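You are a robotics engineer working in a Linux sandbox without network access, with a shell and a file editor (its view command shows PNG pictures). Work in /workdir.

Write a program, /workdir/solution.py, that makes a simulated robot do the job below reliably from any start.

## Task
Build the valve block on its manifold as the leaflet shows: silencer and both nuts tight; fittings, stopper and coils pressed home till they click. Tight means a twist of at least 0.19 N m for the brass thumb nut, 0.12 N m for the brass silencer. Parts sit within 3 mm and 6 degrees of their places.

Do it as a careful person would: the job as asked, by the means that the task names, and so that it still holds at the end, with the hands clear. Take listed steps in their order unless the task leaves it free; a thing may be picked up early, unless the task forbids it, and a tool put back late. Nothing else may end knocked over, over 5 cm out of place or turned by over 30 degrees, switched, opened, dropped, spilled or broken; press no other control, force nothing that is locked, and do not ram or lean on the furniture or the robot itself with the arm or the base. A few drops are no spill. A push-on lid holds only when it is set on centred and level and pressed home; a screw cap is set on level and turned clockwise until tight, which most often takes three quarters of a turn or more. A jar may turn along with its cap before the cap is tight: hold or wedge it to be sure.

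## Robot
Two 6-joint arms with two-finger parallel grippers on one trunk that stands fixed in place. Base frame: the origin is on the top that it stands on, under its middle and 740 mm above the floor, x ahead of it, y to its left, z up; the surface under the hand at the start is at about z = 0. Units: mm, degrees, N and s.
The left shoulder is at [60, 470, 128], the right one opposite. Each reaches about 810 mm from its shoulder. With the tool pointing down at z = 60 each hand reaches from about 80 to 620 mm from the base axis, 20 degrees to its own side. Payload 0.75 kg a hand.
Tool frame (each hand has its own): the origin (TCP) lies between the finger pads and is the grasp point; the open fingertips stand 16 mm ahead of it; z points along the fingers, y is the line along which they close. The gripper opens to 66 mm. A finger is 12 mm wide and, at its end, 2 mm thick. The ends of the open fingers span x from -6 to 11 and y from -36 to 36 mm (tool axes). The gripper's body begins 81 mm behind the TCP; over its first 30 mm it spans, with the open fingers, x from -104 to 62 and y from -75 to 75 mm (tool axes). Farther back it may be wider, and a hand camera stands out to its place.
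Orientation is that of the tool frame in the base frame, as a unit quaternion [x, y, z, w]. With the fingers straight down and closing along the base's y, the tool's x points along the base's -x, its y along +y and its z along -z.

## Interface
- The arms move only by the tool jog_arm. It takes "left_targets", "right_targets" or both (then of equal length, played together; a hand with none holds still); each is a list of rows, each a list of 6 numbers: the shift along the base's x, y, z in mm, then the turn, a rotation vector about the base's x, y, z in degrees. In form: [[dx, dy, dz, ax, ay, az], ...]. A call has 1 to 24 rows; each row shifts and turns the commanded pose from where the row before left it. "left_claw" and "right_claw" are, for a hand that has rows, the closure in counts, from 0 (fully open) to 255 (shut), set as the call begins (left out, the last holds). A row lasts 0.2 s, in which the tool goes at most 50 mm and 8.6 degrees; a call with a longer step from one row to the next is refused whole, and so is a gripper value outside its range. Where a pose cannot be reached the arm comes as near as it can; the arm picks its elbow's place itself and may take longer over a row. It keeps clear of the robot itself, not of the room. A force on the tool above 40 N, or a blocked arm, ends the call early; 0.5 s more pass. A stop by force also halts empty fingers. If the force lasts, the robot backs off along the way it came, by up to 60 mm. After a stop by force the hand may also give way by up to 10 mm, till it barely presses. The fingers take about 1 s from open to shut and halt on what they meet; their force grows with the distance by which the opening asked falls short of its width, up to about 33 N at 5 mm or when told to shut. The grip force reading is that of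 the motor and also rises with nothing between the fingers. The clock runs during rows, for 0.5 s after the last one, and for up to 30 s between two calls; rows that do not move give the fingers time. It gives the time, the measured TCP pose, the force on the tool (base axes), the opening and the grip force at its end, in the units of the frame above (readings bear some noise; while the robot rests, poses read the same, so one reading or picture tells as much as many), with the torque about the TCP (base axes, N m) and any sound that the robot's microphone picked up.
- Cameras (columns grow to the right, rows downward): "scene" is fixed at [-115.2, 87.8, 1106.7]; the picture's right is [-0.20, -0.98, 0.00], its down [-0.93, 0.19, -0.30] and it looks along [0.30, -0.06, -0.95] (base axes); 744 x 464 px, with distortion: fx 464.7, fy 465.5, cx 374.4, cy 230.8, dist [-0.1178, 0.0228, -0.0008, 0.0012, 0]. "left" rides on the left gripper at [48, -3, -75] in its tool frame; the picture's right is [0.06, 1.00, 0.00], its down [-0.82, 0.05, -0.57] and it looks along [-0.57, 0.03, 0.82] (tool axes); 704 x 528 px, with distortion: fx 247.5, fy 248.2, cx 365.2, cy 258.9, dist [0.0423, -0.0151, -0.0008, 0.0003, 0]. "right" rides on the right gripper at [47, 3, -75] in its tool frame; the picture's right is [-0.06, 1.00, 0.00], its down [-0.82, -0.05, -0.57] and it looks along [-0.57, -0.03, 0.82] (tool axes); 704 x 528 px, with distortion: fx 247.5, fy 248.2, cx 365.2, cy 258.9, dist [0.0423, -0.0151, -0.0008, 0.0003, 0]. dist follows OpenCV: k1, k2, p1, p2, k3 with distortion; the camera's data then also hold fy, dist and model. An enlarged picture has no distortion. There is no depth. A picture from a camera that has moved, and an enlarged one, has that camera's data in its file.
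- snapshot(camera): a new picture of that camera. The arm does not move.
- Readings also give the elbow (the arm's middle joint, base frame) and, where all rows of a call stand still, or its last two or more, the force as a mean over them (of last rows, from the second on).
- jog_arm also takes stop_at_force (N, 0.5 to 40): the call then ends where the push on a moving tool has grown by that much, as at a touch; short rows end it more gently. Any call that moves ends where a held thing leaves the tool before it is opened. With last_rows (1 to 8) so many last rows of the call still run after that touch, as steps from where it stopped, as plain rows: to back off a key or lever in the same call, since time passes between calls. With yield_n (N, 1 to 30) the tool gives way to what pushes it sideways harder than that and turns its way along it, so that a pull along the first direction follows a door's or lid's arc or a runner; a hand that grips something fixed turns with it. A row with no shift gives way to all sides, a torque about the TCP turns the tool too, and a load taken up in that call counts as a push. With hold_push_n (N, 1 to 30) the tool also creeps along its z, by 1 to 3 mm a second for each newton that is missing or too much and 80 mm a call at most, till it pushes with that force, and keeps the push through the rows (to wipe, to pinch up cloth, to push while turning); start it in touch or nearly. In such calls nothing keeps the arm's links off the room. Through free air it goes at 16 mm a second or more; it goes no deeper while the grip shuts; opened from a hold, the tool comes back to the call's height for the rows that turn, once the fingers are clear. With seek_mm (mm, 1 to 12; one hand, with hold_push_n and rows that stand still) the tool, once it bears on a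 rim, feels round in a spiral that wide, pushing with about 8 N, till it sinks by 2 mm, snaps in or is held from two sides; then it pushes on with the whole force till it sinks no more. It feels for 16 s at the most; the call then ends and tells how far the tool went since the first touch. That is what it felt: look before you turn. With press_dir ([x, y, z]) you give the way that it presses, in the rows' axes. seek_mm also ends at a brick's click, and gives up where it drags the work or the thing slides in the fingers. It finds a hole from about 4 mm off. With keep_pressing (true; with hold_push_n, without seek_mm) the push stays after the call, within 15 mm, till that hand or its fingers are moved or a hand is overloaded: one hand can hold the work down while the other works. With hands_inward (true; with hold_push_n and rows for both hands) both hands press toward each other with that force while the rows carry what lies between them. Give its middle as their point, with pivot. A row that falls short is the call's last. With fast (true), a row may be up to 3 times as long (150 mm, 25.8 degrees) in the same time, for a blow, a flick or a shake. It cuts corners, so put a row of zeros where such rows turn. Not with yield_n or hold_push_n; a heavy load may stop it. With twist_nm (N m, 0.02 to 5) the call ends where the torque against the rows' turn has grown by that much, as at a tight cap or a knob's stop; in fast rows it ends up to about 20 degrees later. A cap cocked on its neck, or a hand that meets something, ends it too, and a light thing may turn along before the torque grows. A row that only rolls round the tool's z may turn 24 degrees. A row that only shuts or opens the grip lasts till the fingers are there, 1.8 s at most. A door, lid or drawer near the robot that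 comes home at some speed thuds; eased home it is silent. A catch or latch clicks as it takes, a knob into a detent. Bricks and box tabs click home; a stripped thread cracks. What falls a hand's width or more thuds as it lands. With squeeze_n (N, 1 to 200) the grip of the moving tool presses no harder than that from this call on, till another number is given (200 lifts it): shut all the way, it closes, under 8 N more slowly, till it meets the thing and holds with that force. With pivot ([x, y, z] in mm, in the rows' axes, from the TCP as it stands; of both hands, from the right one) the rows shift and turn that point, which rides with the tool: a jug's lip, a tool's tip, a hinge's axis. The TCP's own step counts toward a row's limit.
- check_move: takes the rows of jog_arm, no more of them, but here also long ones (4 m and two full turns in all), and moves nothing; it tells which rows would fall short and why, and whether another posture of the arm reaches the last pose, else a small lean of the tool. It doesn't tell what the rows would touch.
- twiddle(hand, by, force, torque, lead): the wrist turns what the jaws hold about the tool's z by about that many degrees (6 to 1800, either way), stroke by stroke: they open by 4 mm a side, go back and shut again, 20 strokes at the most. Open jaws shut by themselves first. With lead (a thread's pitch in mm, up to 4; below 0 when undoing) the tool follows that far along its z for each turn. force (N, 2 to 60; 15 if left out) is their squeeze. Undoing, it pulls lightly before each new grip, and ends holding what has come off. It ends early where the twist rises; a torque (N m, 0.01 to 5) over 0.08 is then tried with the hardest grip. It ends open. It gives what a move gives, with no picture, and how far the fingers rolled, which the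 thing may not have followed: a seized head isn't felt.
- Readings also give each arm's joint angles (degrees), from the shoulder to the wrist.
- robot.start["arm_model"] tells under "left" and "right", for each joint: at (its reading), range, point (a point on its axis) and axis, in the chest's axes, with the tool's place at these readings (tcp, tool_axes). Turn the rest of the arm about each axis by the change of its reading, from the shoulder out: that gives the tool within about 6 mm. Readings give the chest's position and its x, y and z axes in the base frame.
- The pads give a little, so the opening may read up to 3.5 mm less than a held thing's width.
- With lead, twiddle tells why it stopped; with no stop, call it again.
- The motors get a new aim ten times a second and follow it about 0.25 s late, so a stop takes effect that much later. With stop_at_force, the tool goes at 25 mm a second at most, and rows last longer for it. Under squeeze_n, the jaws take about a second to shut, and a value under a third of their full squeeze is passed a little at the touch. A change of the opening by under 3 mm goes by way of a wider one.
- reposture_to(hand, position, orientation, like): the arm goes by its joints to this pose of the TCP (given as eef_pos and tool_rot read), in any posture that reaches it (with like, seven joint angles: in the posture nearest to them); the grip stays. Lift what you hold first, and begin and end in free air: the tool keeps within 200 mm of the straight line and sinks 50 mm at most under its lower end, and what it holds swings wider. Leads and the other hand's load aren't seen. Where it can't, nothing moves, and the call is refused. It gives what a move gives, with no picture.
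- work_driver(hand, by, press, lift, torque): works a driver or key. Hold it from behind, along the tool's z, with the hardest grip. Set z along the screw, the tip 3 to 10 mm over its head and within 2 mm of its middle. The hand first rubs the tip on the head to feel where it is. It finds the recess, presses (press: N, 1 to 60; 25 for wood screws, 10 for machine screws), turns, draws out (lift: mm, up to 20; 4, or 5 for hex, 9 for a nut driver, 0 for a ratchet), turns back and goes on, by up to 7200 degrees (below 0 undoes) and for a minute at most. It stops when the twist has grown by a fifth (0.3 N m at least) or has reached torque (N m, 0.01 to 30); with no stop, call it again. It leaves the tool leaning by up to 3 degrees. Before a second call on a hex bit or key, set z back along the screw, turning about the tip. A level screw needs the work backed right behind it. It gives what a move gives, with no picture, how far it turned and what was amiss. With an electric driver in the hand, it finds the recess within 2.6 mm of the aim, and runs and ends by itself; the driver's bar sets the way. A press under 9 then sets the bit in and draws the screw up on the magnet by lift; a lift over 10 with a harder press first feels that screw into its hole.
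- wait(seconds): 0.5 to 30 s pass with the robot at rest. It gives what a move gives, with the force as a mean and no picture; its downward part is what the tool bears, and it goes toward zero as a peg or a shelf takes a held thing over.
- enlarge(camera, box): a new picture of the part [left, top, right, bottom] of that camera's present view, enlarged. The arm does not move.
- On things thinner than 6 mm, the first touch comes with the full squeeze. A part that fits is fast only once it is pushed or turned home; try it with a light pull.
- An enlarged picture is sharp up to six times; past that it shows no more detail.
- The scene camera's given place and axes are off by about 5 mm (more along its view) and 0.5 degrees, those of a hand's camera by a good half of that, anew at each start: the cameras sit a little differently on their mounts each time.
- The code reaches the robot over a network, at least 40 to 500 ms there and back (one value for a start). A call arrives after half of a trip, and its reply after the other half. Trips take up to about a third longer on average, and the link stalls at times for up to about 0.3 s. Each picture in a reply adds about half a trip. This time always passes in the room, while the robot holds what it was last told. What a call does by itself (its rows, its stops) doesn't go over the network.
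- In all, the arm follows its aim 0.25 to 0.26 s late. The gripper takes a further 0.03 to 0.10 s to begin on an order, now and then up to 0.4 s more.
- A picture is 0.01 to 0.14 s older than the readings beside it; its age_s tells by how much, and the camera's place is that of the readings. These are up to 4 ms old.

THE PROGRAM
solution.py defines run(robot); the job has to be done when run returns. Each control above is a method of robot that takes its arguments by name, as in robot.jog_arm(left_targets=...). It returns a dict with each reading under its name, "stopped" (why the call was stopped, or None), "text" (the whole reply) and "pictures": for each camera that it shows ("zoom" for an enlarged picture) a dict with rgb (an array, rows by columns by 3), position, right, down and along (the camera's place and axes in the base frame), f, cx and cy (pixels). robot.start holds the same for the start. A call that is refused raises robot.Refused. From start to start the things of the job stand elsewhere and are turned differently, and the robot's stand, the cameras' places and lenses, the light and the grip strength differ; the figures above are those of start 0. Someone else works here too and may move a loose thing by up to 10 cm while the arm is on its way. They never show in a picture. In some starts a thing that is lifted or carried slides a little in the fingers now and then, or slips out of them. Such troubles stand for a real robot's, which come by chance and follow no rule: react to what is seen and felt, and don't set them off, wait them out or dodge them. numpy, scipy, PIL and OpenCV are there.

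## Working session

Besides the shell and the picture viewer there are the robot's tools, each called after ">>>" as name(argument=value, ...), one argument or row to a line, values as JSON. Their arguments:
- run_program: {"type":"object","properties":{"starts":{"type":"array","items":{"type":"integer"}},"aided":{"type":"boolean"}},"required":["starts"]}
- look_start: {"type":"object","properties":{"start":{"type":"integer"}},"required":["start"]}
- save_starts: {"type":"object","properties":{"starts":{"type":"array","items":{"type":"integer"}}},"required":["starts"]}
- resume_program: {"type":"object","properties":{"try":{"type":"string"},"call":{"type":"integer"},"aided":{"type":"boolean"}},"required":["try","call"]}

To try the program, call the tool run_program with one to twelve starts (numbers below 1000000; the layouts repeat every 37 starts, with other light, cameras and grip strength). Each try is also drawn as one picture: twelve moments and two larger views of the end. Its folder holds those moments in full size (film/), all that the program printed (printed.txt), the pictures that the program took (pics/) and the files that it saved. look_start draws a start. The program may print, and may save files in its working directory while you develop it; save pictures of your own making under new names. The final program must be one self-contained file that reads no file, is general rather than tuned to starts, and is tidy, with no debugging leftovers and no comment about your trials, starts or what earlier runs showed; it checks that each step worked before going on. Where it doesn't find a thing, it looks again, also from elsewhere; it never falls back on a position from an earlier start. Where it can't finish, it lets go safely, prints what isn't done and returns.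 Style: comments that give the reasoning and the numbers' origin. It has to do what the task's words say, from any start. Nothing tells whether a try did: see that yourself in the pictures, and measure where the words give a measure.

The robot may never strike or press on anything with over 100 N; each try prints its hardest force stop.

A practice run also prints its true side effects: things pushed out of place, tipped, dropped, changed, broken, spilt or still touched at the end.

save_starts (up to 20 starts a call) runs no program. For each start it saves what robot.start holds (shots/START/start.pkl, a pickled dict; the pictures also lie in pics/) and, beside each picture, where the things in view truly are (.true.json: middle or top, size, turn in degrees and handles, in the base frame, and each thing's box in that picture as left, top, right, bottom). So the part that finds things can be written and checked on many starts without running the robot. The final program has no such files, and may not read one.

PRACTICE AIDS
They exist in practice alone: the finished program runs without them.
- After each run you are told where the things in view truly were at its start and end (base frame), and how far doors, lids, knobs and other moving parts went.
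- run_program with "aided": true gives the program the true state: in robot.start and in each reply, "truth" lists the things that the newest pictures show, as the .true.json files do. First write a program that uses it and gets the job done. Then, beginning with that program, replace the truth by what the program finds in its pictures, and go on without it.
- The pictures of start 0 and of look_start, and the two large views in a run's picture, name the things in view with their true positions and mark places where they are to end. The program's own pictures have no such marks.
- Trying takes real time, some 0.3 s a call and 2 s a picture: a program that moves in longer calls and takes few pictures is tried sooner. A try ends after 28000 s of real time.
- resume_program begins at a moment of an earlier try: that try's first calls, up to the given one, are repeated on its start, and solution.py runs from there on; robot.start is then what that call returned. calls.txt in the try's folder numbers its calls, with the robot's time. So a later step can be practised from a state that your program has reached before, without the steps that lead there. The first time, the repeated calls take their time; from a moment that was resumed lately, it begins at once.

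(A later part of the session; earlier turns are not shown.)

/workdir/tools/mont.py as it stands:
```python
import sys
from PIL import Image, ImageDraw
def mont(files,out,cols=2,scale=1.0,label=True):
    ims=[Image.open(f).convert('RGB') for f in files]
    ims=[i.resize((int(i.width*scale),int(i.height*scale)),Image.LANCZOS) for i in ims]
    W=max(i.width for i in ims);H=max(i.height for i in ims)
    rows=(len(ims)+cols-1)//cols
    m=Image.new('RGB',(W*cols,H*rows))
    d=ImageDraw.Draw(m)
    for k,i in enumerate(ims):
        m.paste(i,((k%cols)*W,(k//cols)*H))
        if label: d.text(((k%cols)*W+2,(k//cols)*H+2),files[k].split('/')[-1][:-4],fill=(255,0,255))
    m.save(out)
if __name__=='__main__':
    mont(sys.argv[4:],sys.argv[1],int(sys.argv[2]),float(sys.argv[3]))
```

```bash
cd /workdir; cat runs/$(ls runs | tail -1)/printed.txt | cut -c1-900
```

```text
/workdir/runs/004_start0 ['.link', 'solution.py', 'printed.txt', 'pics'] True 2
start                  rt   0.7 t   1.6 [321.8, 146.1, 245.6] [ 0.8  0.7 -0.3] [1.8, -2.5, 2.1] [0.11, 0.04, 0.01] [51.0, 12.4, 0.0, 70.5, 0.0, 98.2, 50.7] None
down                   rt   1.5 t   3.1 [319.9, 51.1, 119.5] [ 1.1  0.8 -0.5] [-6.5, 10.3, -2.2] [0.1, 0.02, -0.1] [58.2, 29.8, 0.0, 67.8, 0.0, 83.9, 57.6] None
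wait                   rt   2.1 t   4.7 [320.4, 50.3, 119.7] [ 1.1  0.7 -0.5] [-5.7, 9.9, -1.1] [0.13, 0.0, -0.1] [58.2, 29.9, 0.0, 67.6, 0.0, 83.8, 57.7] None
wait                   rt   3.5 t   8.2 [320.5, 49.8, 119.8] [ 1.   0.7 -0.5] [-4.0, 7.7, -1.4] [0.08, -0.01, -0.1] [58.2, 29.9, 0.0, 67.5, 0.1, 83.8, 57.7] None
ax0 1                  rt   4.3 t   9.0 [320.8, 49.3, 119.9] [ 1.   0.6 -0.5] [-5.8, 10.7, -2.7] [-0.03, -0.09, -0.1] [58.2, 30.0, 0.0, 67.4, 0.1, 83.8, 57.7] None
ax0 1                  rt   4.7 t   9.7 [321.1, 48.8, 119.9] [ 1.   0.6 -0.5] [-7.0, 9.8, -3.3] [-0.08, -0.1, -0.02] [58.2, 30.1, 0.0, 67.2, 0.1, 83.9, 57.7] None
ax0 1                  rt   5.1 t  10.5 [321.2, 48.7, 119.8] [ 0.9  0.6 -0.5] [-6.5, 9.5, -2.0] [-0.05, -0.05, -0.03] [58.2, 30.2, 0.0, 67.1, 0.1, 83.9, 57.7] None
ax0 1                  rt   5.7 t  11.3 [321.8, 48.7, 119.6] [ 0.9  0.6 -0.3] [-7.5, 9.7, -1.3] [-0.07, -0.06, 0.07] [58.1, 30.2, 0.0, 67.1, 0.1, 83.9, 57.7] None
ax0 1                  rt   6.2 t  12.0 [322.3, 48.9, 119.5] [ 0.9  0.6 -0.3] [-7.4, 9.8, -2.3] [-0.06, -0.09, 0.1] [58.1, 30.2, 0.0, 67.1, 0.1, 83.9, 57.7] None
ax0 1                  rt   6.8 t  12.9 [323.1, 49.2, 119.3] [ 0.9  0.6 -0.3] [-6.2, 9.9, -2.5] [-0.07, -0.09, 0.1] [58.0, 30.3, 0.0, 67.0, 0.1, 83.9, 57.6] None
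ax0 1                  rt   7.2 t  13.6 [324.7, 48.9, 119.5] [ 1.   0.7 -0.3] [-7.7, 9.9, -2.0] [-0.07, -0.11, 0.09] [57.8, 30.6, 0.0, 66.5, 0.1, 84.1, 57.5] None
ax0 1                  rt   8.1 t  14.4 [324.9, 48.9, 119.5] [ 1.   0.7 -0.3] [-6.8, 8.7, -2.0] [-0.03, -0.03, 0.1] [57.8, 30.6, 0.0, 66.5, 0.1, 84.1, 57.4] None
ax0 -1                 rt   8.6 t  15.1 [325.3, 49.3, 119.4] [ 1.   0.7 -0.3] [-6.4, 8.7, -2.3] [0.0, -0.01, 0.06] [57.7, 30.6, 0.0, 66.5, 0.1, 84.1, 57.4] None
ax0 -1                 rt   9.1 t  15.9 [325.4, 49.3, 119.4] [ 1.   0.6 -0.3] [-4.6, 4.2, -0.5] [0.07, -0.01, 0.04] [57.7, 30.6, 0.0, 66.4, 0.1, 84.1, 57.4] None
ax0 -1                 rt   9.6 t  16.6 [325.6, 49.0, 119.4] [ 0.9  0.6 -0.3] [0.0, -0.7, 1.0] [0.08, 0.04, -0.01] [57.7, 30.6, 0.0, 66.4, 0.1, 84.0, 57.4] None
ax0 -1                 rt  10.0 t  17.4 [325.9, 48.5, 119.3] [ 0.8  0.5 -0.3] [3.6, -5.5, 2.5] [0.12, 0.0, -0.04] [57.7, 30.6, 0.0, 66.5, 0.1, 83.9, 57.4] None
ax0 -1                 rt  10.5 t  18.1 [325.8, 48.6, 119.2] [ 0.8  0.6 -0.3] [4.1, -5.8, 2.0] [0.05, 0.02, -0.06] [57.7, 30.6, 0.0, 66.5, 0.1, 83.9, 57.4] None
ax0 -1                 rt  11.0 t  18.9 [324.9, 48.3, 118.8] [ 0.9  0.6 -0.5] [4.1, -5.7, 2.3] [0.1, 0.03, -0.13] [57.8, 30.6, 0.0, 66.6, 0.1, 83.9, 57.4] None
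ax0 -1                 rt  11.8 t  19.6 [324.1, 49.2, 116.7] [ 1.1  0.7 -0.3] [5.0, -6.9, 2.3] [0.13, -0.01, -0.11] [57.9, 30.6, 0.0, 67.0, 0.1, 83.7, 57.5] None
ax0 -1                 rt  12.2 t  20.4 [323.1, 49.2, 115.8] [ 1.1  0.8 -0.5] [5.5, -7.7, 2.0] [0.11, 0.02, -0.1] [58.0, 30.6, 0.0, 67.2, 0.1, 83.7, 57.6] None
ax1 1                  rt  12.6 t  21.2 [322.8, 49.7, 114.6] [ 1.3  0.8 -0.3] [5.5, -8.2, 1.8] [0.08, 0.08, -0.09] [58.0, 30.6, 0.0, 67.3, 0.1, 83.6, 57.6] None
ax1 1                  rt  13.0 t  21.9 [322.0, 50.6, 112.9] [ 1.5  1.  -0.3] [6.3, -11.3, 0.1] [0.12, 0.04, -0.1] [58.0, 30.6, 0.0, 67.7, 0.1, 83.5, 57.6] None
ax1 1                  rt  13.4 t  22.7 [321.8, 50.9, 112.5] [ 1.5  1.  -0.3] [7.2, -10.0, 0.9] [0.09, 0.01, -0.06] [58.0, 30.6, 0.0, 67.8, 0.1, 83.5, 57.6] None
ax1 1                  rt  13.9 t  23.4 [321.2, 52.0, 110.8] [ 1.7  1.1 -0.3] [6.9, -12.2, 1.4] [0.09, 0.04, -0.03] [58.0, 30.5, 0.0, 68.2, 0.1, 83.3, 57.6] None
ax1 1                  rt  14.3 t  24.2 [321.0, 52.3, 111.1] [ 1.7  1.1 -0.3] [6.9, -11.7, 0.0] [0.08, 0.03, 0.0] [58.0, 30.4, 0.0, 68.3, 0.1, 83.3, 57.6] None
ax1 1                  rt  15.1 t  24.9 [320.3, 53.1, 111.5] [ 1.6  1.1 -0.3] [7.5, -12.8, 0.9] [0.12, 0.03, 0.0] [58.0, 30.1, 0.0, 68.8, 0.1, 83.1, 57.6] None
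ax1 1                  rt  15.5 t  25.7 [320.0, 53.9, 111.4] [ 1.6  1.1 -0.3] [5.8, -11.8, 1.3] [0.12, 0.03, 0.03] [58.0, 29.9, 0.0, 69.2, 0.1, 82.9, 57.6] None
ax1 1                  rt  15.9 t  26.5 [319.3, 55.0, 111.5] [ 1.6  1.1 -0.3] [6.3, -11.3, -0.1] [0.1, 0.06, 0.04] [58.0, 29.6, 0.0, 69.8, 0.1, 82.6, 57.6] None
ax1 -1                 rt  16.2 t  27.2 [319.1, 55.4, 111.6] [ 1.7  1.1 -0.3] [2.9, -3.2, -2.2] [-0.07, -0.08, 0.06] [58.0, 29.6, 0.0, 69.8, 0.1, 82.7, 57.6] None
ax1 -1                 rt  16.6 t  28.0 [319.1, 55.4, 111.8] [ 1.7  1.1 -0.3] [0.6, -3.7, -0.9] [0.01, -0.01, 0.06] [58.0, 29.5, 0.0, 69.8, 0.1, 82.7, 57.6] None
ax1 -1                 rt  17.0 t  28.7 [319.1, 55.4, 111.9] [ 1.7  1.1 -0.3] [-1.1, 2.2, -2.7] [-0.08, -0.09, 0.01] [58.0, 29.5, 0.0, 69.7, 0.1, 82.7, 57.6] None
ax1 -1                 rt  17.3 t  29.5 [319.5, 54.7, 114.3] [ 1.5  1.  -0.3] [-2.5, 5.2, -1.8] [-0.08, -0.06, -0.03] [58.0, 29.5, 0.0, 69.3, 0.1, 83.1, 57.6] None
ax1 -1                 rt  17.9 t  30.2 [319.6, 54.5, 114.7] [ 1.5  1.  -0.3] [-3.9, 5.0, -3.3] [-0.06, -0.07, -0.05] [58.0, 29.5, 0.0, 69.2, 0.1, 83.1, 57.6] None
ax1 -1                 rt  18.2 t  31.1 [320.3, 53.3, 117.1] [ 1.3  0.8 -0.3] [-4.4, 7.6, -2.2] [-0.08, -0.08, -0.03] [58.0, 29.5, 0.0, 68.7, 0.1, 83.3, 57.6] None
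ax1 -1                 rt  18.5 t  31.8 [320.6, 52.9, 118.2] [ 1.1  0.8 -0.3] [-5.5, 9.6, -2.3] [-0.1, -0.06, -0.09] [58.0, 29.5, 0.0, 68.5, 0.1, 83.4, 57.6] None
ax1 -1                 rt  18.9 t  32.6 [321.2, 51.5, 118.9] [ 1.   0.7 -0.3] [-6.5, 10.3, -1.5] [-0.07, -0.08, -0.12] [58.0, 29.7, 0.0, 68.1, 0.1, 83.5, 57.6] None
ax2 1                  rt  19.3 t  33.4 [321.0, 51.6, 119.1] [ 1.   0.7 -0.3] [-6.1, 10.8, -2.6] [-0.11, -0.1, -0.14] [58.0, 29.7, 0.0, 68.1, 0.1, 83.5, 57.6] None
ax2 1                  rt  19.7 t  34.1 [321.2, 51.4, 120.9] [ 1.   0.7 -0.3] [-5.5, 10.6, -2.6] [-0.08, -0.1, -0.07] [58.0, 29.7, 0.0, 67.7, 0.1, 83.9, 57.6] None
ax2 1                  rt  20.0 t  34.9 [321.3, 51.2, 121.3] [ 1.   0.7 -0.3] [-4.8, 7.0, -2.2] [-0.08, -0.07, -0.06] [58.0, 29.7, 0.0, 67.6, 0.1, 83.9, 57.6] None
ax2 1                  rt  20.6 t  35.6 [321.0, 51.6, 121.4] [ 1.1  0.8 -0.3] [-4.6, 9.4, -1.7] [-0.07, -0.04, -0.08] [58.0, 29.7, 0.0, 67.6, 0.1, 84.1, 57.6] None
ax2 1                  rt  20.9 t  36.4 [321.3, 50.9, 123.5] [ 1.   0.7 -0.3] [-4.7, 8.6, -2.8] [-0.09, -0.06, -0.1] [58.0, 29.7, 0.0, 67.1, 0.1, 84.4, 57.7] None
ax2 1                  rt  21.3 t  37.1 [321.1, 51.0, 123.6] [ 1.1  0.7 -0.3] [-4.4, 6.9, -1.8] [-0.08, -0.08, -0.06] [58.1, 29.7, 0.0, 67.1, 0.1, 84.5, 57.7] None
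ax2 1                  rt  21.6 t  37.9 [320.9, 51.3, 124.0] [ 1.1  0.8 -0.3] [-3.8, 8.6, -2.4] [-0.07, -0.06, -0.09] [58.1, 29.7, 0.0, 67.0, 0.1, 84.7, 57.7] None
ax2 1                  rt  22.0 t  38.6 [320.9, 50.7, 125.8] [ 1.1  0.7 -0.3] [-3.9, 7.0, -2.6] [-0.09, -0.1, -0.12] [58.1, 29.7, 0.0, 66.7, 0.1, 84.9, 57.7] None
ax2 -1                 rt  22.4 t  39.4 [320.9, 50.6, 125.9] [ 1.1  0.7 -0.3] [-3.8, 6.2, -2.2] [-0.06, -0.04, -0.12] [58.1, 29.7, 0.0, 66.7, 0.1, 84.9, 57.7] None
ax2 -1                 rt  22.8 t  40.1 [321.0, 50.3, 125.9] [ 1.   0.7 -0.3] [-1.3, 3.3, 0.3] [0.09, 0.03, -0.09] [58.1, 29.7, 0.0, 66.7, 0.1, 84.8, 57.7] None
ax2 -1                 rt  23.5 t  40.9 [321.5, 49.9, 125.9] [ 0.9  0.6 -0.3] [-1.8, 5.0, 0.9] [0.07, 0.06, -0.08] [58.1, 29.7, 0.0, 66.7, 0.1, 84.7, 57.7] None
ax2 -1                 rt  24.0 t  41.7 [321.9, 49.1, 125.4] [ 0.7  0.5 -0.3] [0.0, 0.9, 1.7] [0.13, 0.01, -0.04] [58.1, 29.8, 0.0, 66.7, 0.1, 84.5, 57.7] None
ax2 -1                 rt  24.4 t  42.4 [321.9, 49.0, 125.3] [ 0.7  0.5 -0.3] [-0.3, 0.3, 2.2] [0.12, 0.05, -0.09] [58.1, 29.8, 0.0, 66.7, 0.1, 84.4, 57.7] None
ax2 -1                 rt  24.8 t  43.2 [322.1, 48.4, 125.6] [ 0.5  0.3 -0.5] [0.3, -0.8, 3.6] [0.12, 0.03, -0.1] [58.1, 29.8, 0.0, 66.7, 0.1, 84.2, 57.7] None
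ax2 -1                 rt  25.2 t  43.9 [322.3, 48.0, 125.5] [ 0.5  0.3 -0.5] [0.6, -1.9, 3.6] [0.08, 0.03, -0.07] [58.1, 29.8, 0.0, 66.7, 0.1, 84.0, 57.7] None
ax2 -1                 rt  25.7 t  44.7 [322.1, 48.2, 123.9] [ 0.5  0.3 -0.5] [2.6, -0.6, 3.0] [0.11, 0.05, -0.09] [58.1, 29.8, 0.0, 66.9, 0.1, 83.8, 57.7] None
ry 1                   rt  26.3 t  45.4 [319.0, 49.5, 120.0] [ 1.3  1.5 -0.3] [-6.6, 10.0, -1.9] [-0.04, -0.07, 0.08] [58.1, 30.3, 0.0, 66.9, 0.7, 84.7, 57.7] None
ry 1                   rt  27.1 t  46.2 [317.4, 48.8, 119.6] [ 1.1  2.5 -0.3] [-6.9, 10.7, -2.3] [-0.04, -0.1, 0.09] [57.9, 30.6, 0.0, 66.5, 1.6, 85.2, 57.4] None
ry 1                   rt  27.6 t  46.9 [317.6, 48.6, 120.3] [ 1.4  3.3 -0.3] [-7.0, 9.3, -2.6] [-0.04, -0.14, 0.1] [57.7, 31.2, 0.0, 65.4, 2.1, 86.4, 57.2] None
ry 1                   rt  28.0 t  47.7 [318.2, 48.8, 120.0] [ 1.1  4.2 -0.2] [-5.4, 7.7, -2.0] [0.0, -0.11, 0.1] [57.3, 31.4, 0.0, 65.1, 3.0, 86.8, 56.7] None
ry 1                   rt  28.4 t  48.4 [318.0, 48.6, 119.6] [ 1.1  5.4 -0.1] [-6.7, 10.2, -2.2] [-0.07, -0.11, 0.09] [56.9, 31.9, 0.0, 64.4, 4.0, 87.6, 56.4] None
ry -1                  rt  28.7 t  49.2 [319.5, 48.1, 119.3] [ 0.9  5.  -0.1] [1.8, -1.5, 1.6] [0.06, 0.12, 0.05] [56.9, 31.9, 0.0, 64.3, 3.7, 87.3, 56.4] None
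ry -1                  rt  29.2 t  50.0 [322.2, 49.1, 117.8] [ 1.1  4.1 -0.1] [4.8, -7.0, 0.9] [0.03, 0.1, -0.11] [57.0, 31.9, 0.0, 64.6, 2.8, 86.7, 56.5] None
ry -1                  rt  29.5 t  50.7 [322.1, 48.9, 112.7] [ 1.5  3.3 -0.1] [8.7, -10.2, 0.1] [0.04, 0.09, -0.08] [57.3, 31.9, 0.0, 65.6, 2.0, 85.5, 56.9] None
ry -1                  rt  30.3 t  51.5 [321.9, 48.4, 111.5] [ 1.9  2.3 -0.2] [7.6, -11.8, 1.0] [0.06, 0.13, -0.1] [57.8, 31.8, 0.0, 66.0, 0.9, 85.0, 57.4] None
ry -1                  rt  30.6 t  52.2 [322.0, 48.7, 111.9] [ 1.7  1.4 -0.2] [8.1, -11.7, 0.7] [0.06, 0.1, -0.06] [58.0, 31.2, 0.0, 66.9, 0.3, 84.1, 57.7] None
snap 31.57593870162964
snap 32.45081043243408
snap 33.37801432609558
zoom 34.3725643157959
zoom 35.311946630477905
zoom 36.17181897163391
claw 60                rt  37.0 t  54.7 [321.7, 49.0, 112.0] [ 1.7  1.4 -0.2] [5.9, -6.9, -0.7] [0.06, 0.07, -0.11] [58.0, 31.2, 0.0, 66.9, 0.3, 84.0, 57.7] None
49.8 0.0
claw 120               rt  38.7 t  56.8 [321.5, 49.0, 112.2] [ 1.6  1.4 -0.2] [5.4, -6.9, 0.4] [0.04, 0.06, -0.11] [58.0, 31.1, 0.0, 66.9, 0.3, 84.0, 57.7] None
34.8 0.1
claw 180               rt  40.8 t  58.8 [321.3, 49.0, 112.4] [ 1.6  1.4 -0.2] [5.3, -7.3, 0.0] [0.03, 0.06, -0.07] [58.1, 31.1, 0.0, 67.0, 0.3, 84.0, 57.7] None
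19.0 0.0
claw 255               rt  43.0 t  60.9 [321.6, 48.9, 112.5] [ 1.6  1.4 -0.3] [4.9, -7.0, 0.4] [0.05, 0.07, -0.07] [58.1, 31.1, 0.0, 67.0, 0.3, 84.0, 57.7] None
0.0 25.6
claw 0                 rt  44.9 t  63.5 [321.3, 49.0, 111.6] [ 1.6  1.1 -0.3] [7.4, -11.2, 0.6] [0.08, 0.07, -0.04] [58.1, 31.0, 0.0, 67.3, 0.3, 83.7, 57.7] None
65.9 0.1
{'stopped': None, 'text': 'left hand would fall short: row 1 (row 1: the arm is stretched; short by 375.0 mm and 0.0 degrees; no clear posture reaches the last pose from here)', 'left hand would fall short': 'row 1 (row 1: the arm is stretched; short by 375.0 mm and 0.0 degrees; no clear posture reaches the last pose from here)', 'pictures': {}}
```

```bash
mkdir -p /workdir/dev && cd /workdir && cat > dev/base0.py <<'E'
import numpy as np, pickle, time
from scipy.spatial.transform import Rotation as Rot
DOWN=Rot.from_quat([0,1,0,0]).as_matrix()
def rot(v): return Rot.from_rotvec(np.asarray(v,float),degrees=True).as_matrix()
def rv(R): return Rot.from_matrix(R).as_rotvec(degrees=True)
J6=[0,1,3,4,5,6]
class Kin:
    def __init__(s,start,h):
        m=start['arm_model'][h]; c=np.array(start['chest position']); A=np.array(start['chest axes']).T
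        s.q0=np.array(m['at'])[J6]; s.pt=(np.array(m['point'])@A.T+c)[J6]; ax=(np.array(m['axis'])@A.T)[J6]; s.ax=ax/np.linalg.norm(ax,axis=1)[:,None]
        s.p0=A@np.array(m['tcp'])+c; s.R0=Rot.from_matrix(A@np.array(m['tool_axes']).T).as_matrix()
    def fk(s,q,full=False):
        R=np.eye(3);t=np.zeros(3);P=[];W=[]
        for i in range(6):
            P.append(R@s.pt[i]+t);W.append(R@s.ax[i])
            Ri=rot(s.ax[i]*(q[i]-s.q0[i])); t=R@(s.pt[i]-Ri@s.pt[i])+t; R=R@Ri
        p=R@s.p0+t; P=np.array(P);W=np.array(W)
        J=np.vstack([np.cross(W,p-P).T*np.pi/180,W.T])
        if full: return p,R@s.R0,J,P,W
        return p,R@s.R0,J
    def ik(s,p,R,q):
        q=np.array(q,float)
        for _ in range(40):
            p1,R1,J=s.fk(q); e=np.r_[p-p1,rv(R@R1.T)]
            d=np.linalg.solve(J,e); q+=d*min(1,20/max(abs(d).max(),1e-9))
            if abs(d).max()<1e-4: break
        return q
class Log:
    def __init__(s,robot): s.r=robot; s.log=[('start',{},s.slim(robot.start))]; s.start=robot.start; s.Refused=robot.Refused
    def slim(s,r):
        r=dict(r); r['pictures']={c:{k:v for k,v in p.items() if k!='rgb'} for c,p in r['pictures'].items()}; return r
    def __getattr__(s,n):
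        def f(**k):
            r=getattr(s.r,n)(**k); s.log.append((n,k,s.slim(r))); return r
        return f
    def save(s): pickle.dump(s.log,open('log.pkl','wb'))
class Simple:
    def __init__(s,robot,h):
        s.r=robot;s.h=h;s.p=np.array(robot.start[h+'_eef_pos']);s.R=Rot.from_quat(robot.start[h+'_tool_rot']).as_matrix()
    def go(s,p,R=DOWN,step=40,still=0,**k):
        p=np.array(p,float);d=p-s.p;w=rv(R@s.R.T)
        n=int(max(1,np.ceil(np.linalg.norm(d)/step),np.ceil(np.linalg.norm(w)/8)))
        rows=[list(map(float,np.r_[d,w]/n))]*n+[[0]*6]*still
        for i in range(0,len(rows),24): r=s.r.jog_arm(**{s.h+'_targets':rows[i:i+24]},**k)
        s.p=p;s.R=R
        if r['stopped']: print('STOP',r['stopped'])
        return r
E
cat > solution.py <<'E'
import sys; sys.path.insert(0,'/workdir/dev')
from base0 import *
def run(robot):
    robot=Log(robot)
    L=Simple(robot,'left');R=Simple(robot,'right')
    R.go([300,-400,280]);L.go([300,400,280])
    robot.snapshot(camera='scene')
    for b in ([285,150,409,227],[405,130,529,207],[200,190,324,267],[260,215,384,292],[290,120,414,197],[190,135,314,212]):
        robot.enlarge(camera='scene',box=b)
    rng=np.random.default_rng(0)
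    for A,sg in ((L,1),(R,-1)):
        A.go([330,50,220]);robot.snapshot(camera=A.h)
        for i in range(26):
            yaw=[0,0,0,90*sg,-60*sg,45*sg][i//5]+rng.uniform(-10,10)
            tilt=np.r_[rng.uniform(-1,1,2)*(12 if i%2 else 2),0]
            Rr=rot(tilt)@rot([0,0,yaw])@DOWN
            p=np.array([345,55,0])+rot([0,0,yaw])@[25,0,0]+[rng.uniform(-25,25),rng.uniform(-70,70),rng.uniform(125,190)]
            A.go(p,Rr,still=1);robot.snapshot(camera=A.h)
        A.go([330,50,220]);A.go([300,400*sg,280])
    robot.save()
E
```

```text
(no output)
```

>>> run_program(
  starts=[0],
)

```text
start 0: the program ran to its end; ended at 103 s after 121 calls; force stops 0; side effects: none; picture: runs/005_start0/film.png
truly, at the start (base frame, mm): orange seal plate middle [342.0, 321.0, 4.0], turned -27.0 degrees; orange seal plate middle [527.0, 399.0, 4.0], turned -33.0 degrees; orange seal plate middle [172.0, 171.0, 4.0], turned 77.0 degrees; orange seal plate middle [246.0, 300.0, 4.0], turned -36.0 degrees; blue valve middle [124.0, 231.0, 23.0], turned 111.0 degrees; green valve middle [265.0, 405.0, 23.0], turned -155.0 degrees; yellow valve middle [424.0, 358.0, 23.0], turned 132.0 degrees; white blanking block middle [329.0, 397.0, 14.0], turned -141.0 degrees; clamping strap middle [466.0, 98.0, 5.0], turned 66.0 degrees; black coil middle [190.0, -341.0, 13.0], turned 45.0 degrees; black coil middle [477.0, -221.0, 13.0], turned -146.0 degrees; black coil middle [369.0, -125.0, 13.0], turned -56.0 degrees; brass thumb nut middle [386.0, -319.0, 9.0], turned -30.0 degrees; brass thumb nut middle [236.0, 92.0, 9.0], turned -50.0 degrees; blue air fitting middle [363.0, -221.0, 16.0], turned -173.0 degrees; blue air fitting middle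 [452.0, -160.0, 16.0], turned -175.0 degrees
truly, at the end (base frame, mm): orange seal plate middle [342.0, 321.0, 4.0], turned -27.0 degrees; orange seal plate middle [527.0, 399.0, 4.0], turned -33.0 degrees; orange seal plate middle [172.0, 171.0, 4.0], turned 77.0 degrees; orange seal plate middle [246.0, 300.0, 4.0], turned -36.0 degrees; blue valve middle [124.0, 231.0, 23.0], turned 111.0 degrees; green valve middle [265.0, 405.0, 23.0], turned -155.0 degrees; yellow valve middle [424.0, 358.0, 23.0], turned 132.0 degrees; white blanking block middle [329.0, 397.0, 14.0], turned -141.0 degrees; clamping strap middle [466.0, 98.0, 5.0], turned 66.0 degrees; black coil middle [190.0, -341.0, 13.0], turned 45.0 degrees; black coil middle [477.0, -221.0, 13.0], turned -146.0 degrees; black coil middle [369.0, -125.0, 13.0], turned -56.0 degrees; brass thumb nut middle [386.0, -319.0, 9.0], turned -30.0 degrees; brass thumb nut middle [236.0, 92.0, 9.0], turned -50.0 degrees; blue air fitting middle [363.0, -221.0, 16.0], turned -173.0 degrees; blue air fitting middle [452.0, -160.0, 16.0], turned -175.0 degrees
```

```bash
cd /workdir; R=runs/$(ls runs | tail -1); cat $R/printed.txt | cut -c1-900; ls $R/pics/*.png | tr '\n' ' ' | sed "s#$R/pics/##g"; python3 tools/mont.py /tmp/m.png 2 1 $R/pics/*zoom.png
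```

```text
000_left.png 000_right.png 000_scene.png 003_scene.png 004_zoom.png 005_zoom.png 006_zoom.png 007_zoom.png 008_zoom.png 009_zoom.png 011_left.png 013_left.png 016_left.png 018_left.png 020_left.png 022_left.png 025_left.png 027_left.png 029_left.png 031_left.png 034_left.png 036_left.png 038_left.png 040_left.png 043_left.png 045_left.png 047_left.png 050_left.png 052_left.png 054_left.png 056_left.png 059_left.png 061_left.png 063_left.png 065_left.png 067_left.png 070_left.png 076_right.png 078_right.png 080_right.png 082_right.png 085_right.png 087_right.png 089_right.png 091_right.png 094_right.png 096_right.png 098_right.png 100_right.png 103_right.png 105_right.png 107_right.png 109_right.png 112_right.png 114_right.png 116_right.png 118_right.png 121_right.png 123_right.png 126_right.png 128_right.png 130_right.png 132_right.png 135_right.png 
```

View /tmp/m.png

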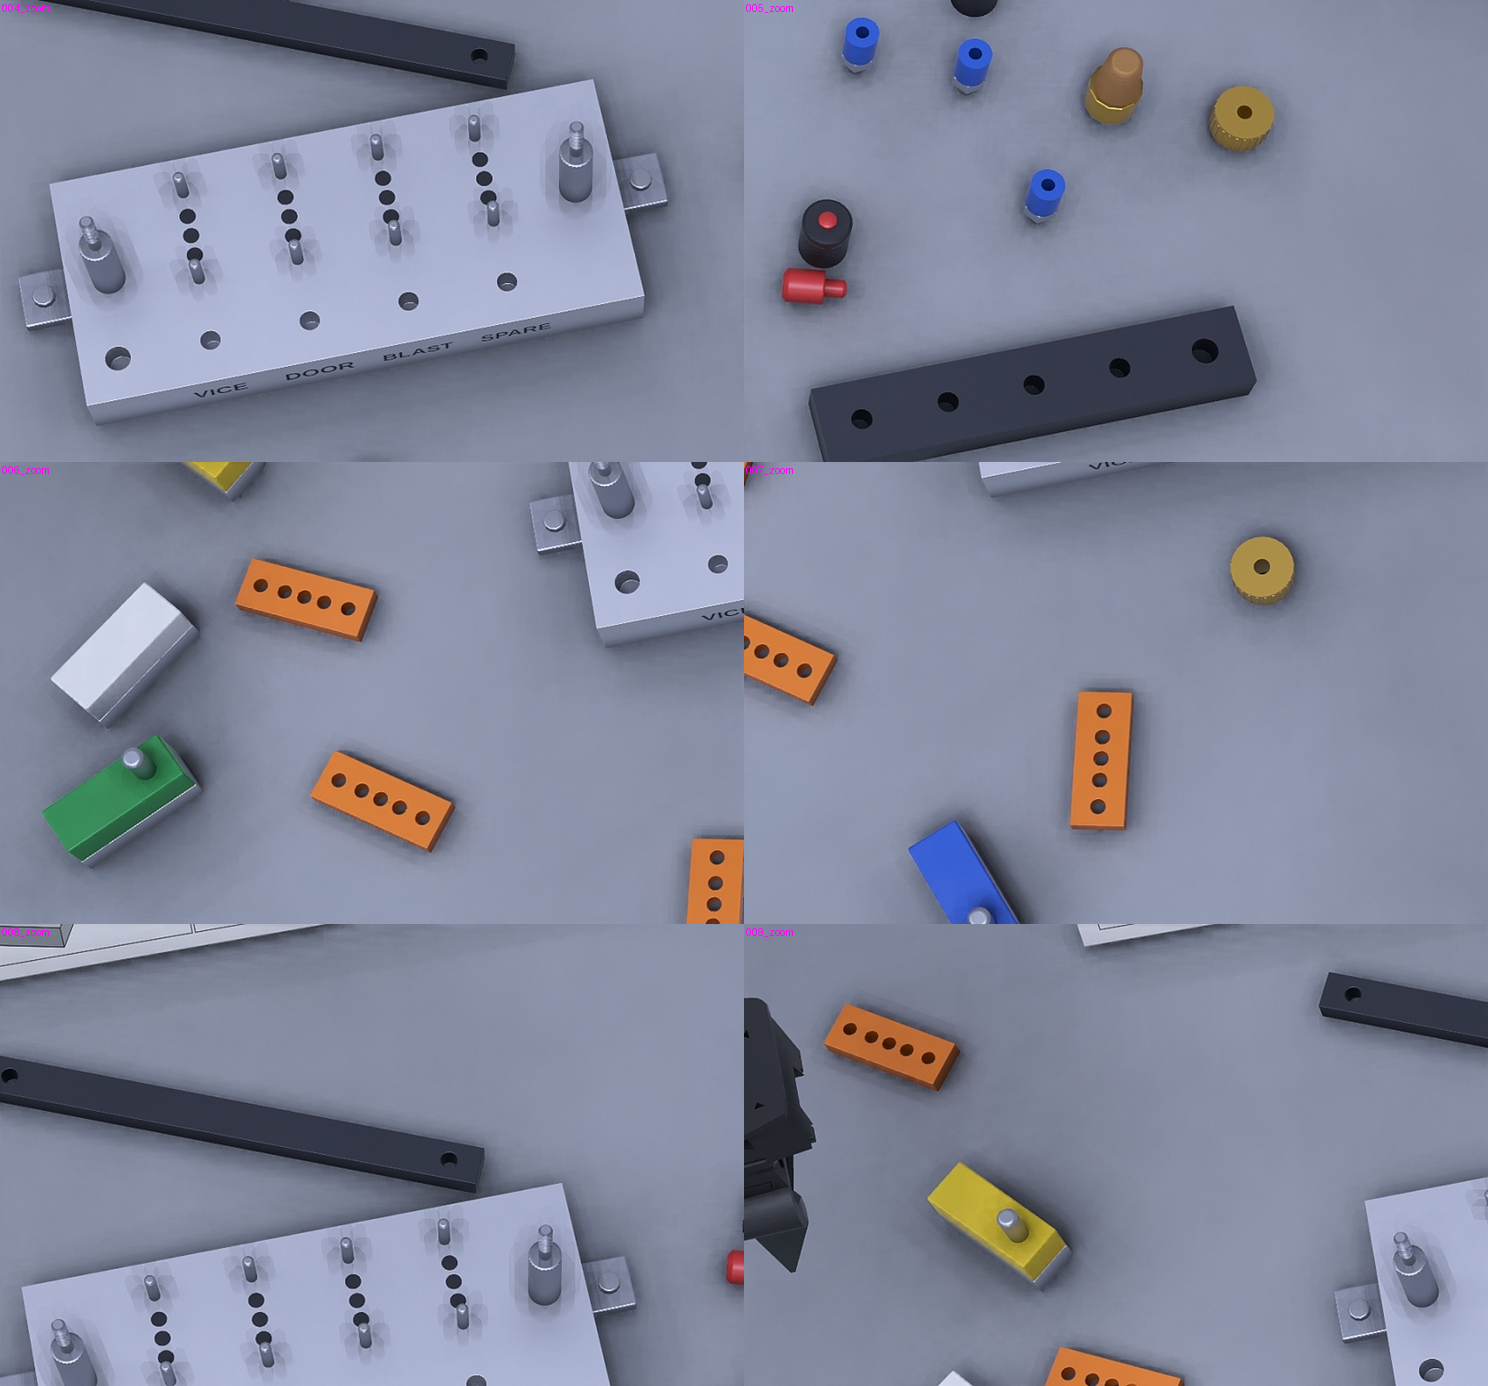

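```bash
cd /workdir; P=runs/005_start0/pics; python3 tools/mont.py /tmp/m.png 2 1 $P/011_left.png $P/013_left.png $P/047_left.png $P/078_right.png;  python3 tools/mont.py /tmp/m2.png 2 1 $(ls runs/004_start0/pics/*left.png | tail -5 | head -4)
```

```text
(no output)
```

View /tmp/m.png

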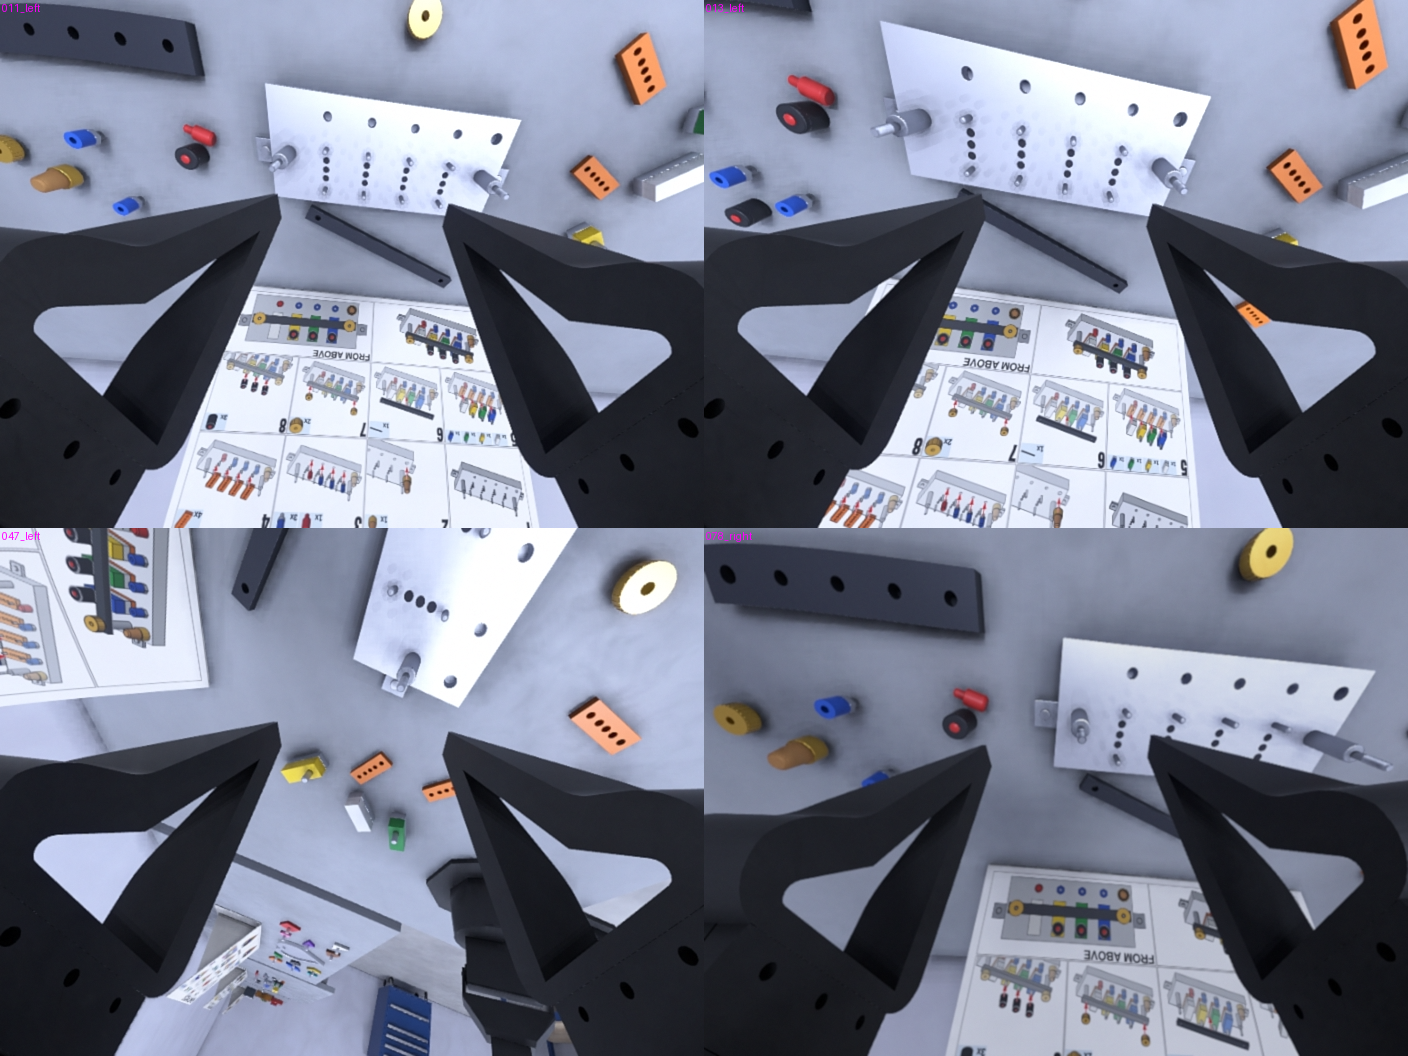

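View /tmp/m2.png

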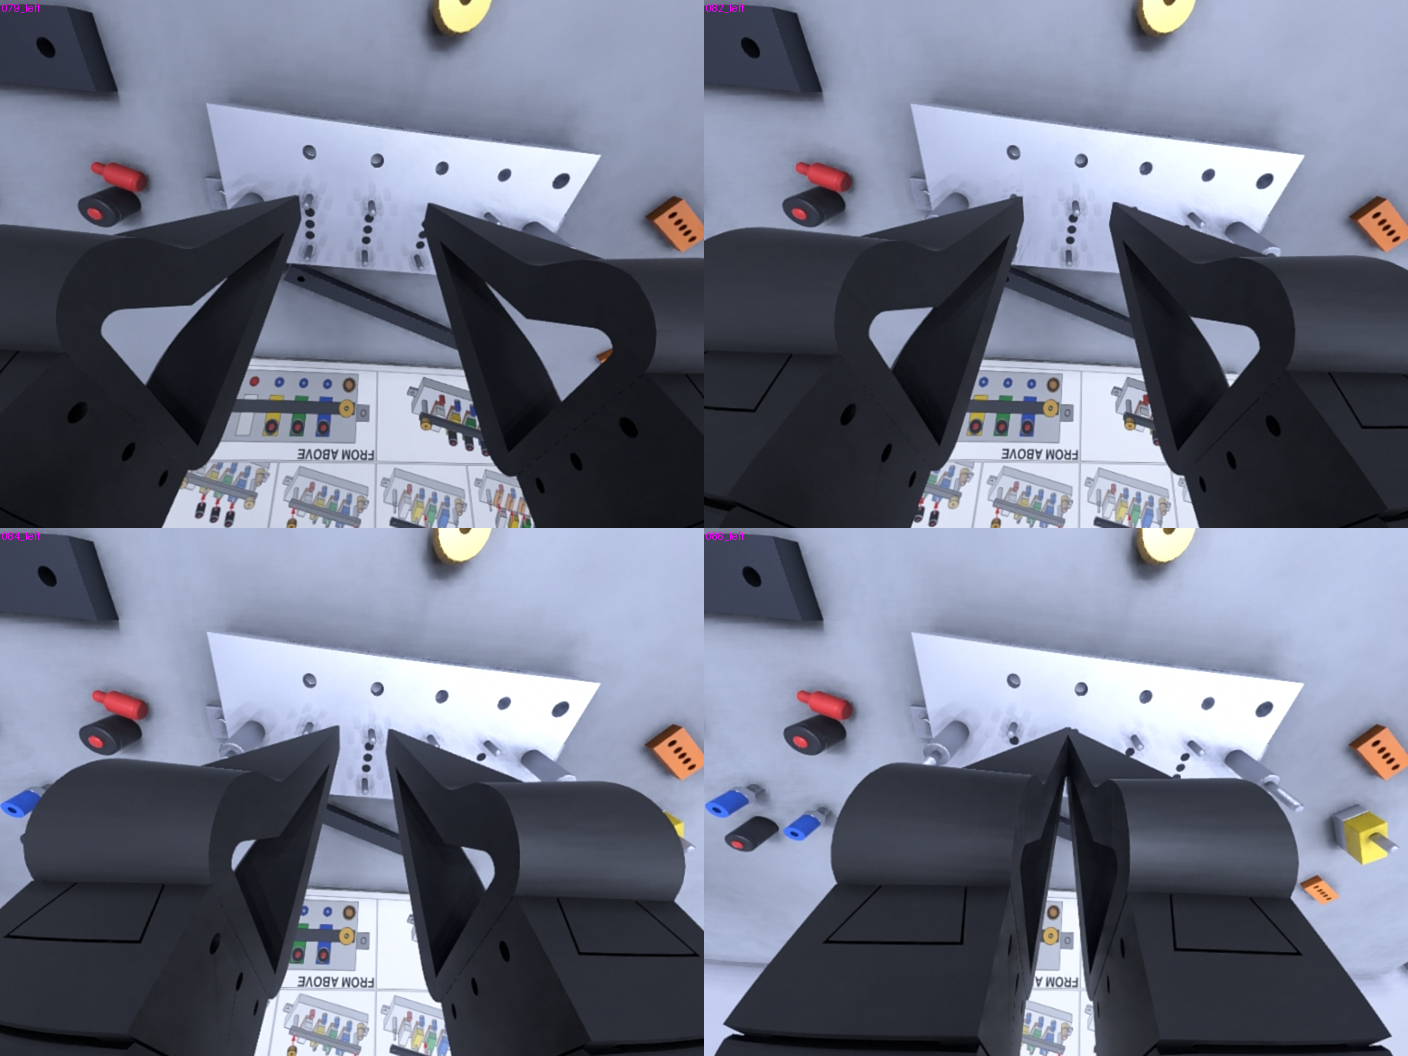

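```bash
cd /workdir && cat > dev/geo0.py <<'E'
import numpy as np, json, cv2
from scipy.optimize import least_squares
from scipy.spatial.transform import Rotation as Rot
P='/workdir/runs/005_start0/pics/'
def load(n):
    p=json.load(open(P+n+'.json')); p['rgb']=cv2.imread(P+n+'.png')[...,::-1]; return p
Z={i:load(f'00{i}_zoom') for i in range(4,10)}
for i in Z: print(i,{k:v for k,v in Z[i].items() if k!='rgb'})
def pose(x):
    p=Z[4];R=np.array([p['right'],p['down'],p['along']]);R=Rot.from_matrix(R).as_matrix()
    return Rot.from_rotvec(x[3:6],degrees=True).as_matrix()@R,np.array(p['position'])+x[:3]
def pj(x,i,X):
    R,c=pose(x);v=R@(np.array(X)-c);p=Z[i];return np.array([p['f']*v[0]/v[2]+p['cx'],p['f']*v[1]/v[2]+p['cy']])
def bk(x,i,uv,z):
    R,c=pose(x);p=Z[i];d=R.T@np.array([(uv[0]-p['cx'])/p['f'],(uv[1]-p['cy'])/p['f'],1]);return c+d*(z-c[2])/d[2]
def blob(i,uv,r=12):
    g=Z[i]['rgb'].astype(float).sum(2);u,v=map(int,uv);w=g[v-r:v+r+1,u-r:u+r+1]
    th=(np.median(w[[0,-1]])+w[r-2:r+3,r-2:r+3].mean())/2
    n,l=cv2.connectedComponents((w<th).astype(np.uint8));m=l==l[r,r];y,x=np.nonzero(m);return np.array([x.mean()+u-r,y.mean()+v-r]),np.sqrt(m.sum()/np.pi)*2
obs=[(6,(304,135),[342,321,8]),(6,(380,337),[246,300,8]),(7,(357,297),[172,171,8]),(9,(145,119),[527,399,8]),(7,(518,104),[236,92,18]),(5,(500,112),[386,-319,18]),(5,(304,185),[363,-221,32]),(5,(118,32),[452,-160,32]),(5,(231,53),[432,-206,32])]
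obs=[(i,blob(i,uv)[0],X) for i,uv,X in obs]
r=least_squares(lambda x:np.r_[np.concatenate([pj(x,i,X)-uv for i,uv,X in obs])/0.8,x[:3]/6,x[3:]/.5],np.zeros(6));x=r.x
if __name__=='__main__':
  print(x,np.round(r.fun,1))
  for uv in [(360,249),(358,275),(357,297),(355,318),(354,344)]:
    c,d=blob(7,uv,10);print('seal hole',bk(x,7,c,8).round(2),d)
  for uv in [(9,152),(449,235)]: print('strap',bk(x,8,blob(8,uv,9)[0],10).round(2))
  for z in (20,):
    for n,uv in dict(c1=(50,184),c2=(594,80),c3=(644,296),c4=(87,405),h0=(117,358),h1=(210,340),h2=(309,320),h3=(408,301),h4=(507,282),p11=(187,216),p12=(191,235),p21=(285,197),p22=(289,216),p41=(480,159),p42=(484,178)).items():
        print(n,bk(x,4,uv,z).round(1))
  for n,uv in dict(b3=(643,316),b4=(95,424)).items(): print(n,bk(x,4,uv,0).round(1))
  for uv in [(117,419),(204,402),(289,385),(375,367),(461,351),(65,389),(490,307),(511,363)]: print('rack',bk(x,5,uv,14).round(1))
E
python3 dev/geo0.py
```

```text
4 {'position': [-115.2, 87.8, 1106.7], 'right': [-0.2043, -0.9789, 0.0], 'down': [-0.9331, 0.1947, -0.3023], 'along': [0.2959, -0.0617, -0.9532], 'f': 2767.4, 'cx': 537.1, 'cy': 484.4, 'age_s': 0.046}
5 {'position': [-115.2, 87.8, 1106.7], 'right': [-0.2043, -0.9789, 0.0], 'down': [-0.9331, 0.1947, -0.3023], 'along': [0.2959, -0.0617, -0.9532], 'f': 2729.5, 'cx': -179.9, 'cy': 601.2, 'age_s': 0.037}
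6 {'position': [-115.2, 87.8, 1106.7], 'right': [-0.2043, -0.9789, 0.0], 'down': [-0.9331, 0.1947, -0.3023], 'along': [0.2959, -0.0617, -0.9532], 'f': 2715.8, 'cx': 1038.7, 'cy': 243.9, 'age_s': 0.027}
7 {'position': [-115.2, 87.8, 1106.7], 'right': [-0.2043, -0.9789, 0.0], 'down': [-0.9331, 0.1947, -0.3023], 'along': [0.2959, -0.0617, -0.9532], 'f': 2761.3, 'cx': 686.9, 'cy': 94.5, 'age_s': 0.027}
8 {'position': [-115.2, 87.8, 1106.7], 'right': [-0.2043, -0.9789, 0.0], 'down': [-0.9331, 0.1947, -0.3023], 'along': [0.2959, -0.0617, -0.9532], 'f': 2752.7, 'cx': 506.7, 'cy': 662.0, 'age_s': 0.027}
9 {'position': [-115.2, 87.8, 1106.7], 'right': [-0.2043, -0.9789, 0.0], 'down': [-0.9331, 0.1947, -0.3023], 'along': [0.2959, -0.0617, -0.9532], 'f': 2688.7, 'cx': 1094.5, 'cy': 568.7, 'age_s': 0.018}
[-0.44404485  0.84627743 -2.22896959 -0.14127729  0.23362708 -0.13540862] [-0.7  0.8  1.5 -0.9  0.3  0.  -0.4  0.  -1.4 -0.2 -0.3 -0.3  0.7  0.7
  0.6  0.6 -0.3 -0.7 -0.1  0.1 -0.4 -0.3  0.5 -0.3]
seal hole [191.5  166.47   8.  ] 14.884343478431232
seal hole [180.79 169.     8.  ] 15.012108426804138
seal hole [172.02 171.08   8.  ] 15.180789096653193
seal hole [163.28 173.18   8.  ] 15.054455784347004
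seal hole [152.57 175.68   8.  ] 15.430353037616328
strap [507.07 189.24  10.  ]
strap [426.41   6.25  10.  ]
c1 [399.5 198.1  20. ]
c2 [399.1 -39.3  20. ]
c3 [297.  -38.7  20. ]
c4 [297.4 198.3  20. ]
h0 [315.4 182.7  20. ]
h1 [315.3 143.3  20. ]
h2 [315.5 101.1  20. ]
h3 [315.3  58.8  20. ]
h4 [315.1  16.4  20. ]
p11 [372.8 143.3  20. ]
p12 [363.8 143.1  20. ]
p21 [372.8 101.   20. ]
p22 [363.8 100.9  20. ]
p41 [372.9  16.3  20. ]
p42 [363.8  16.3  20. ]
b3 [295.7 -38.6   0. ]
b4 [295.9 198.3   0. ]
rack [ 280.6 -119.3   14. ]
rack [ 280.5 -157.6   14. ]
rack [ 280.6 -195.3   14. ]
rack [ 281.  -233.7   14. ]
rack [ 280.5 -271.9   14. ]
rack [ 298.7 -100.7   14. ]
rack [ 297.8 -289.9   14. ]
rack [ 270.7 -291.5   14. ]
```

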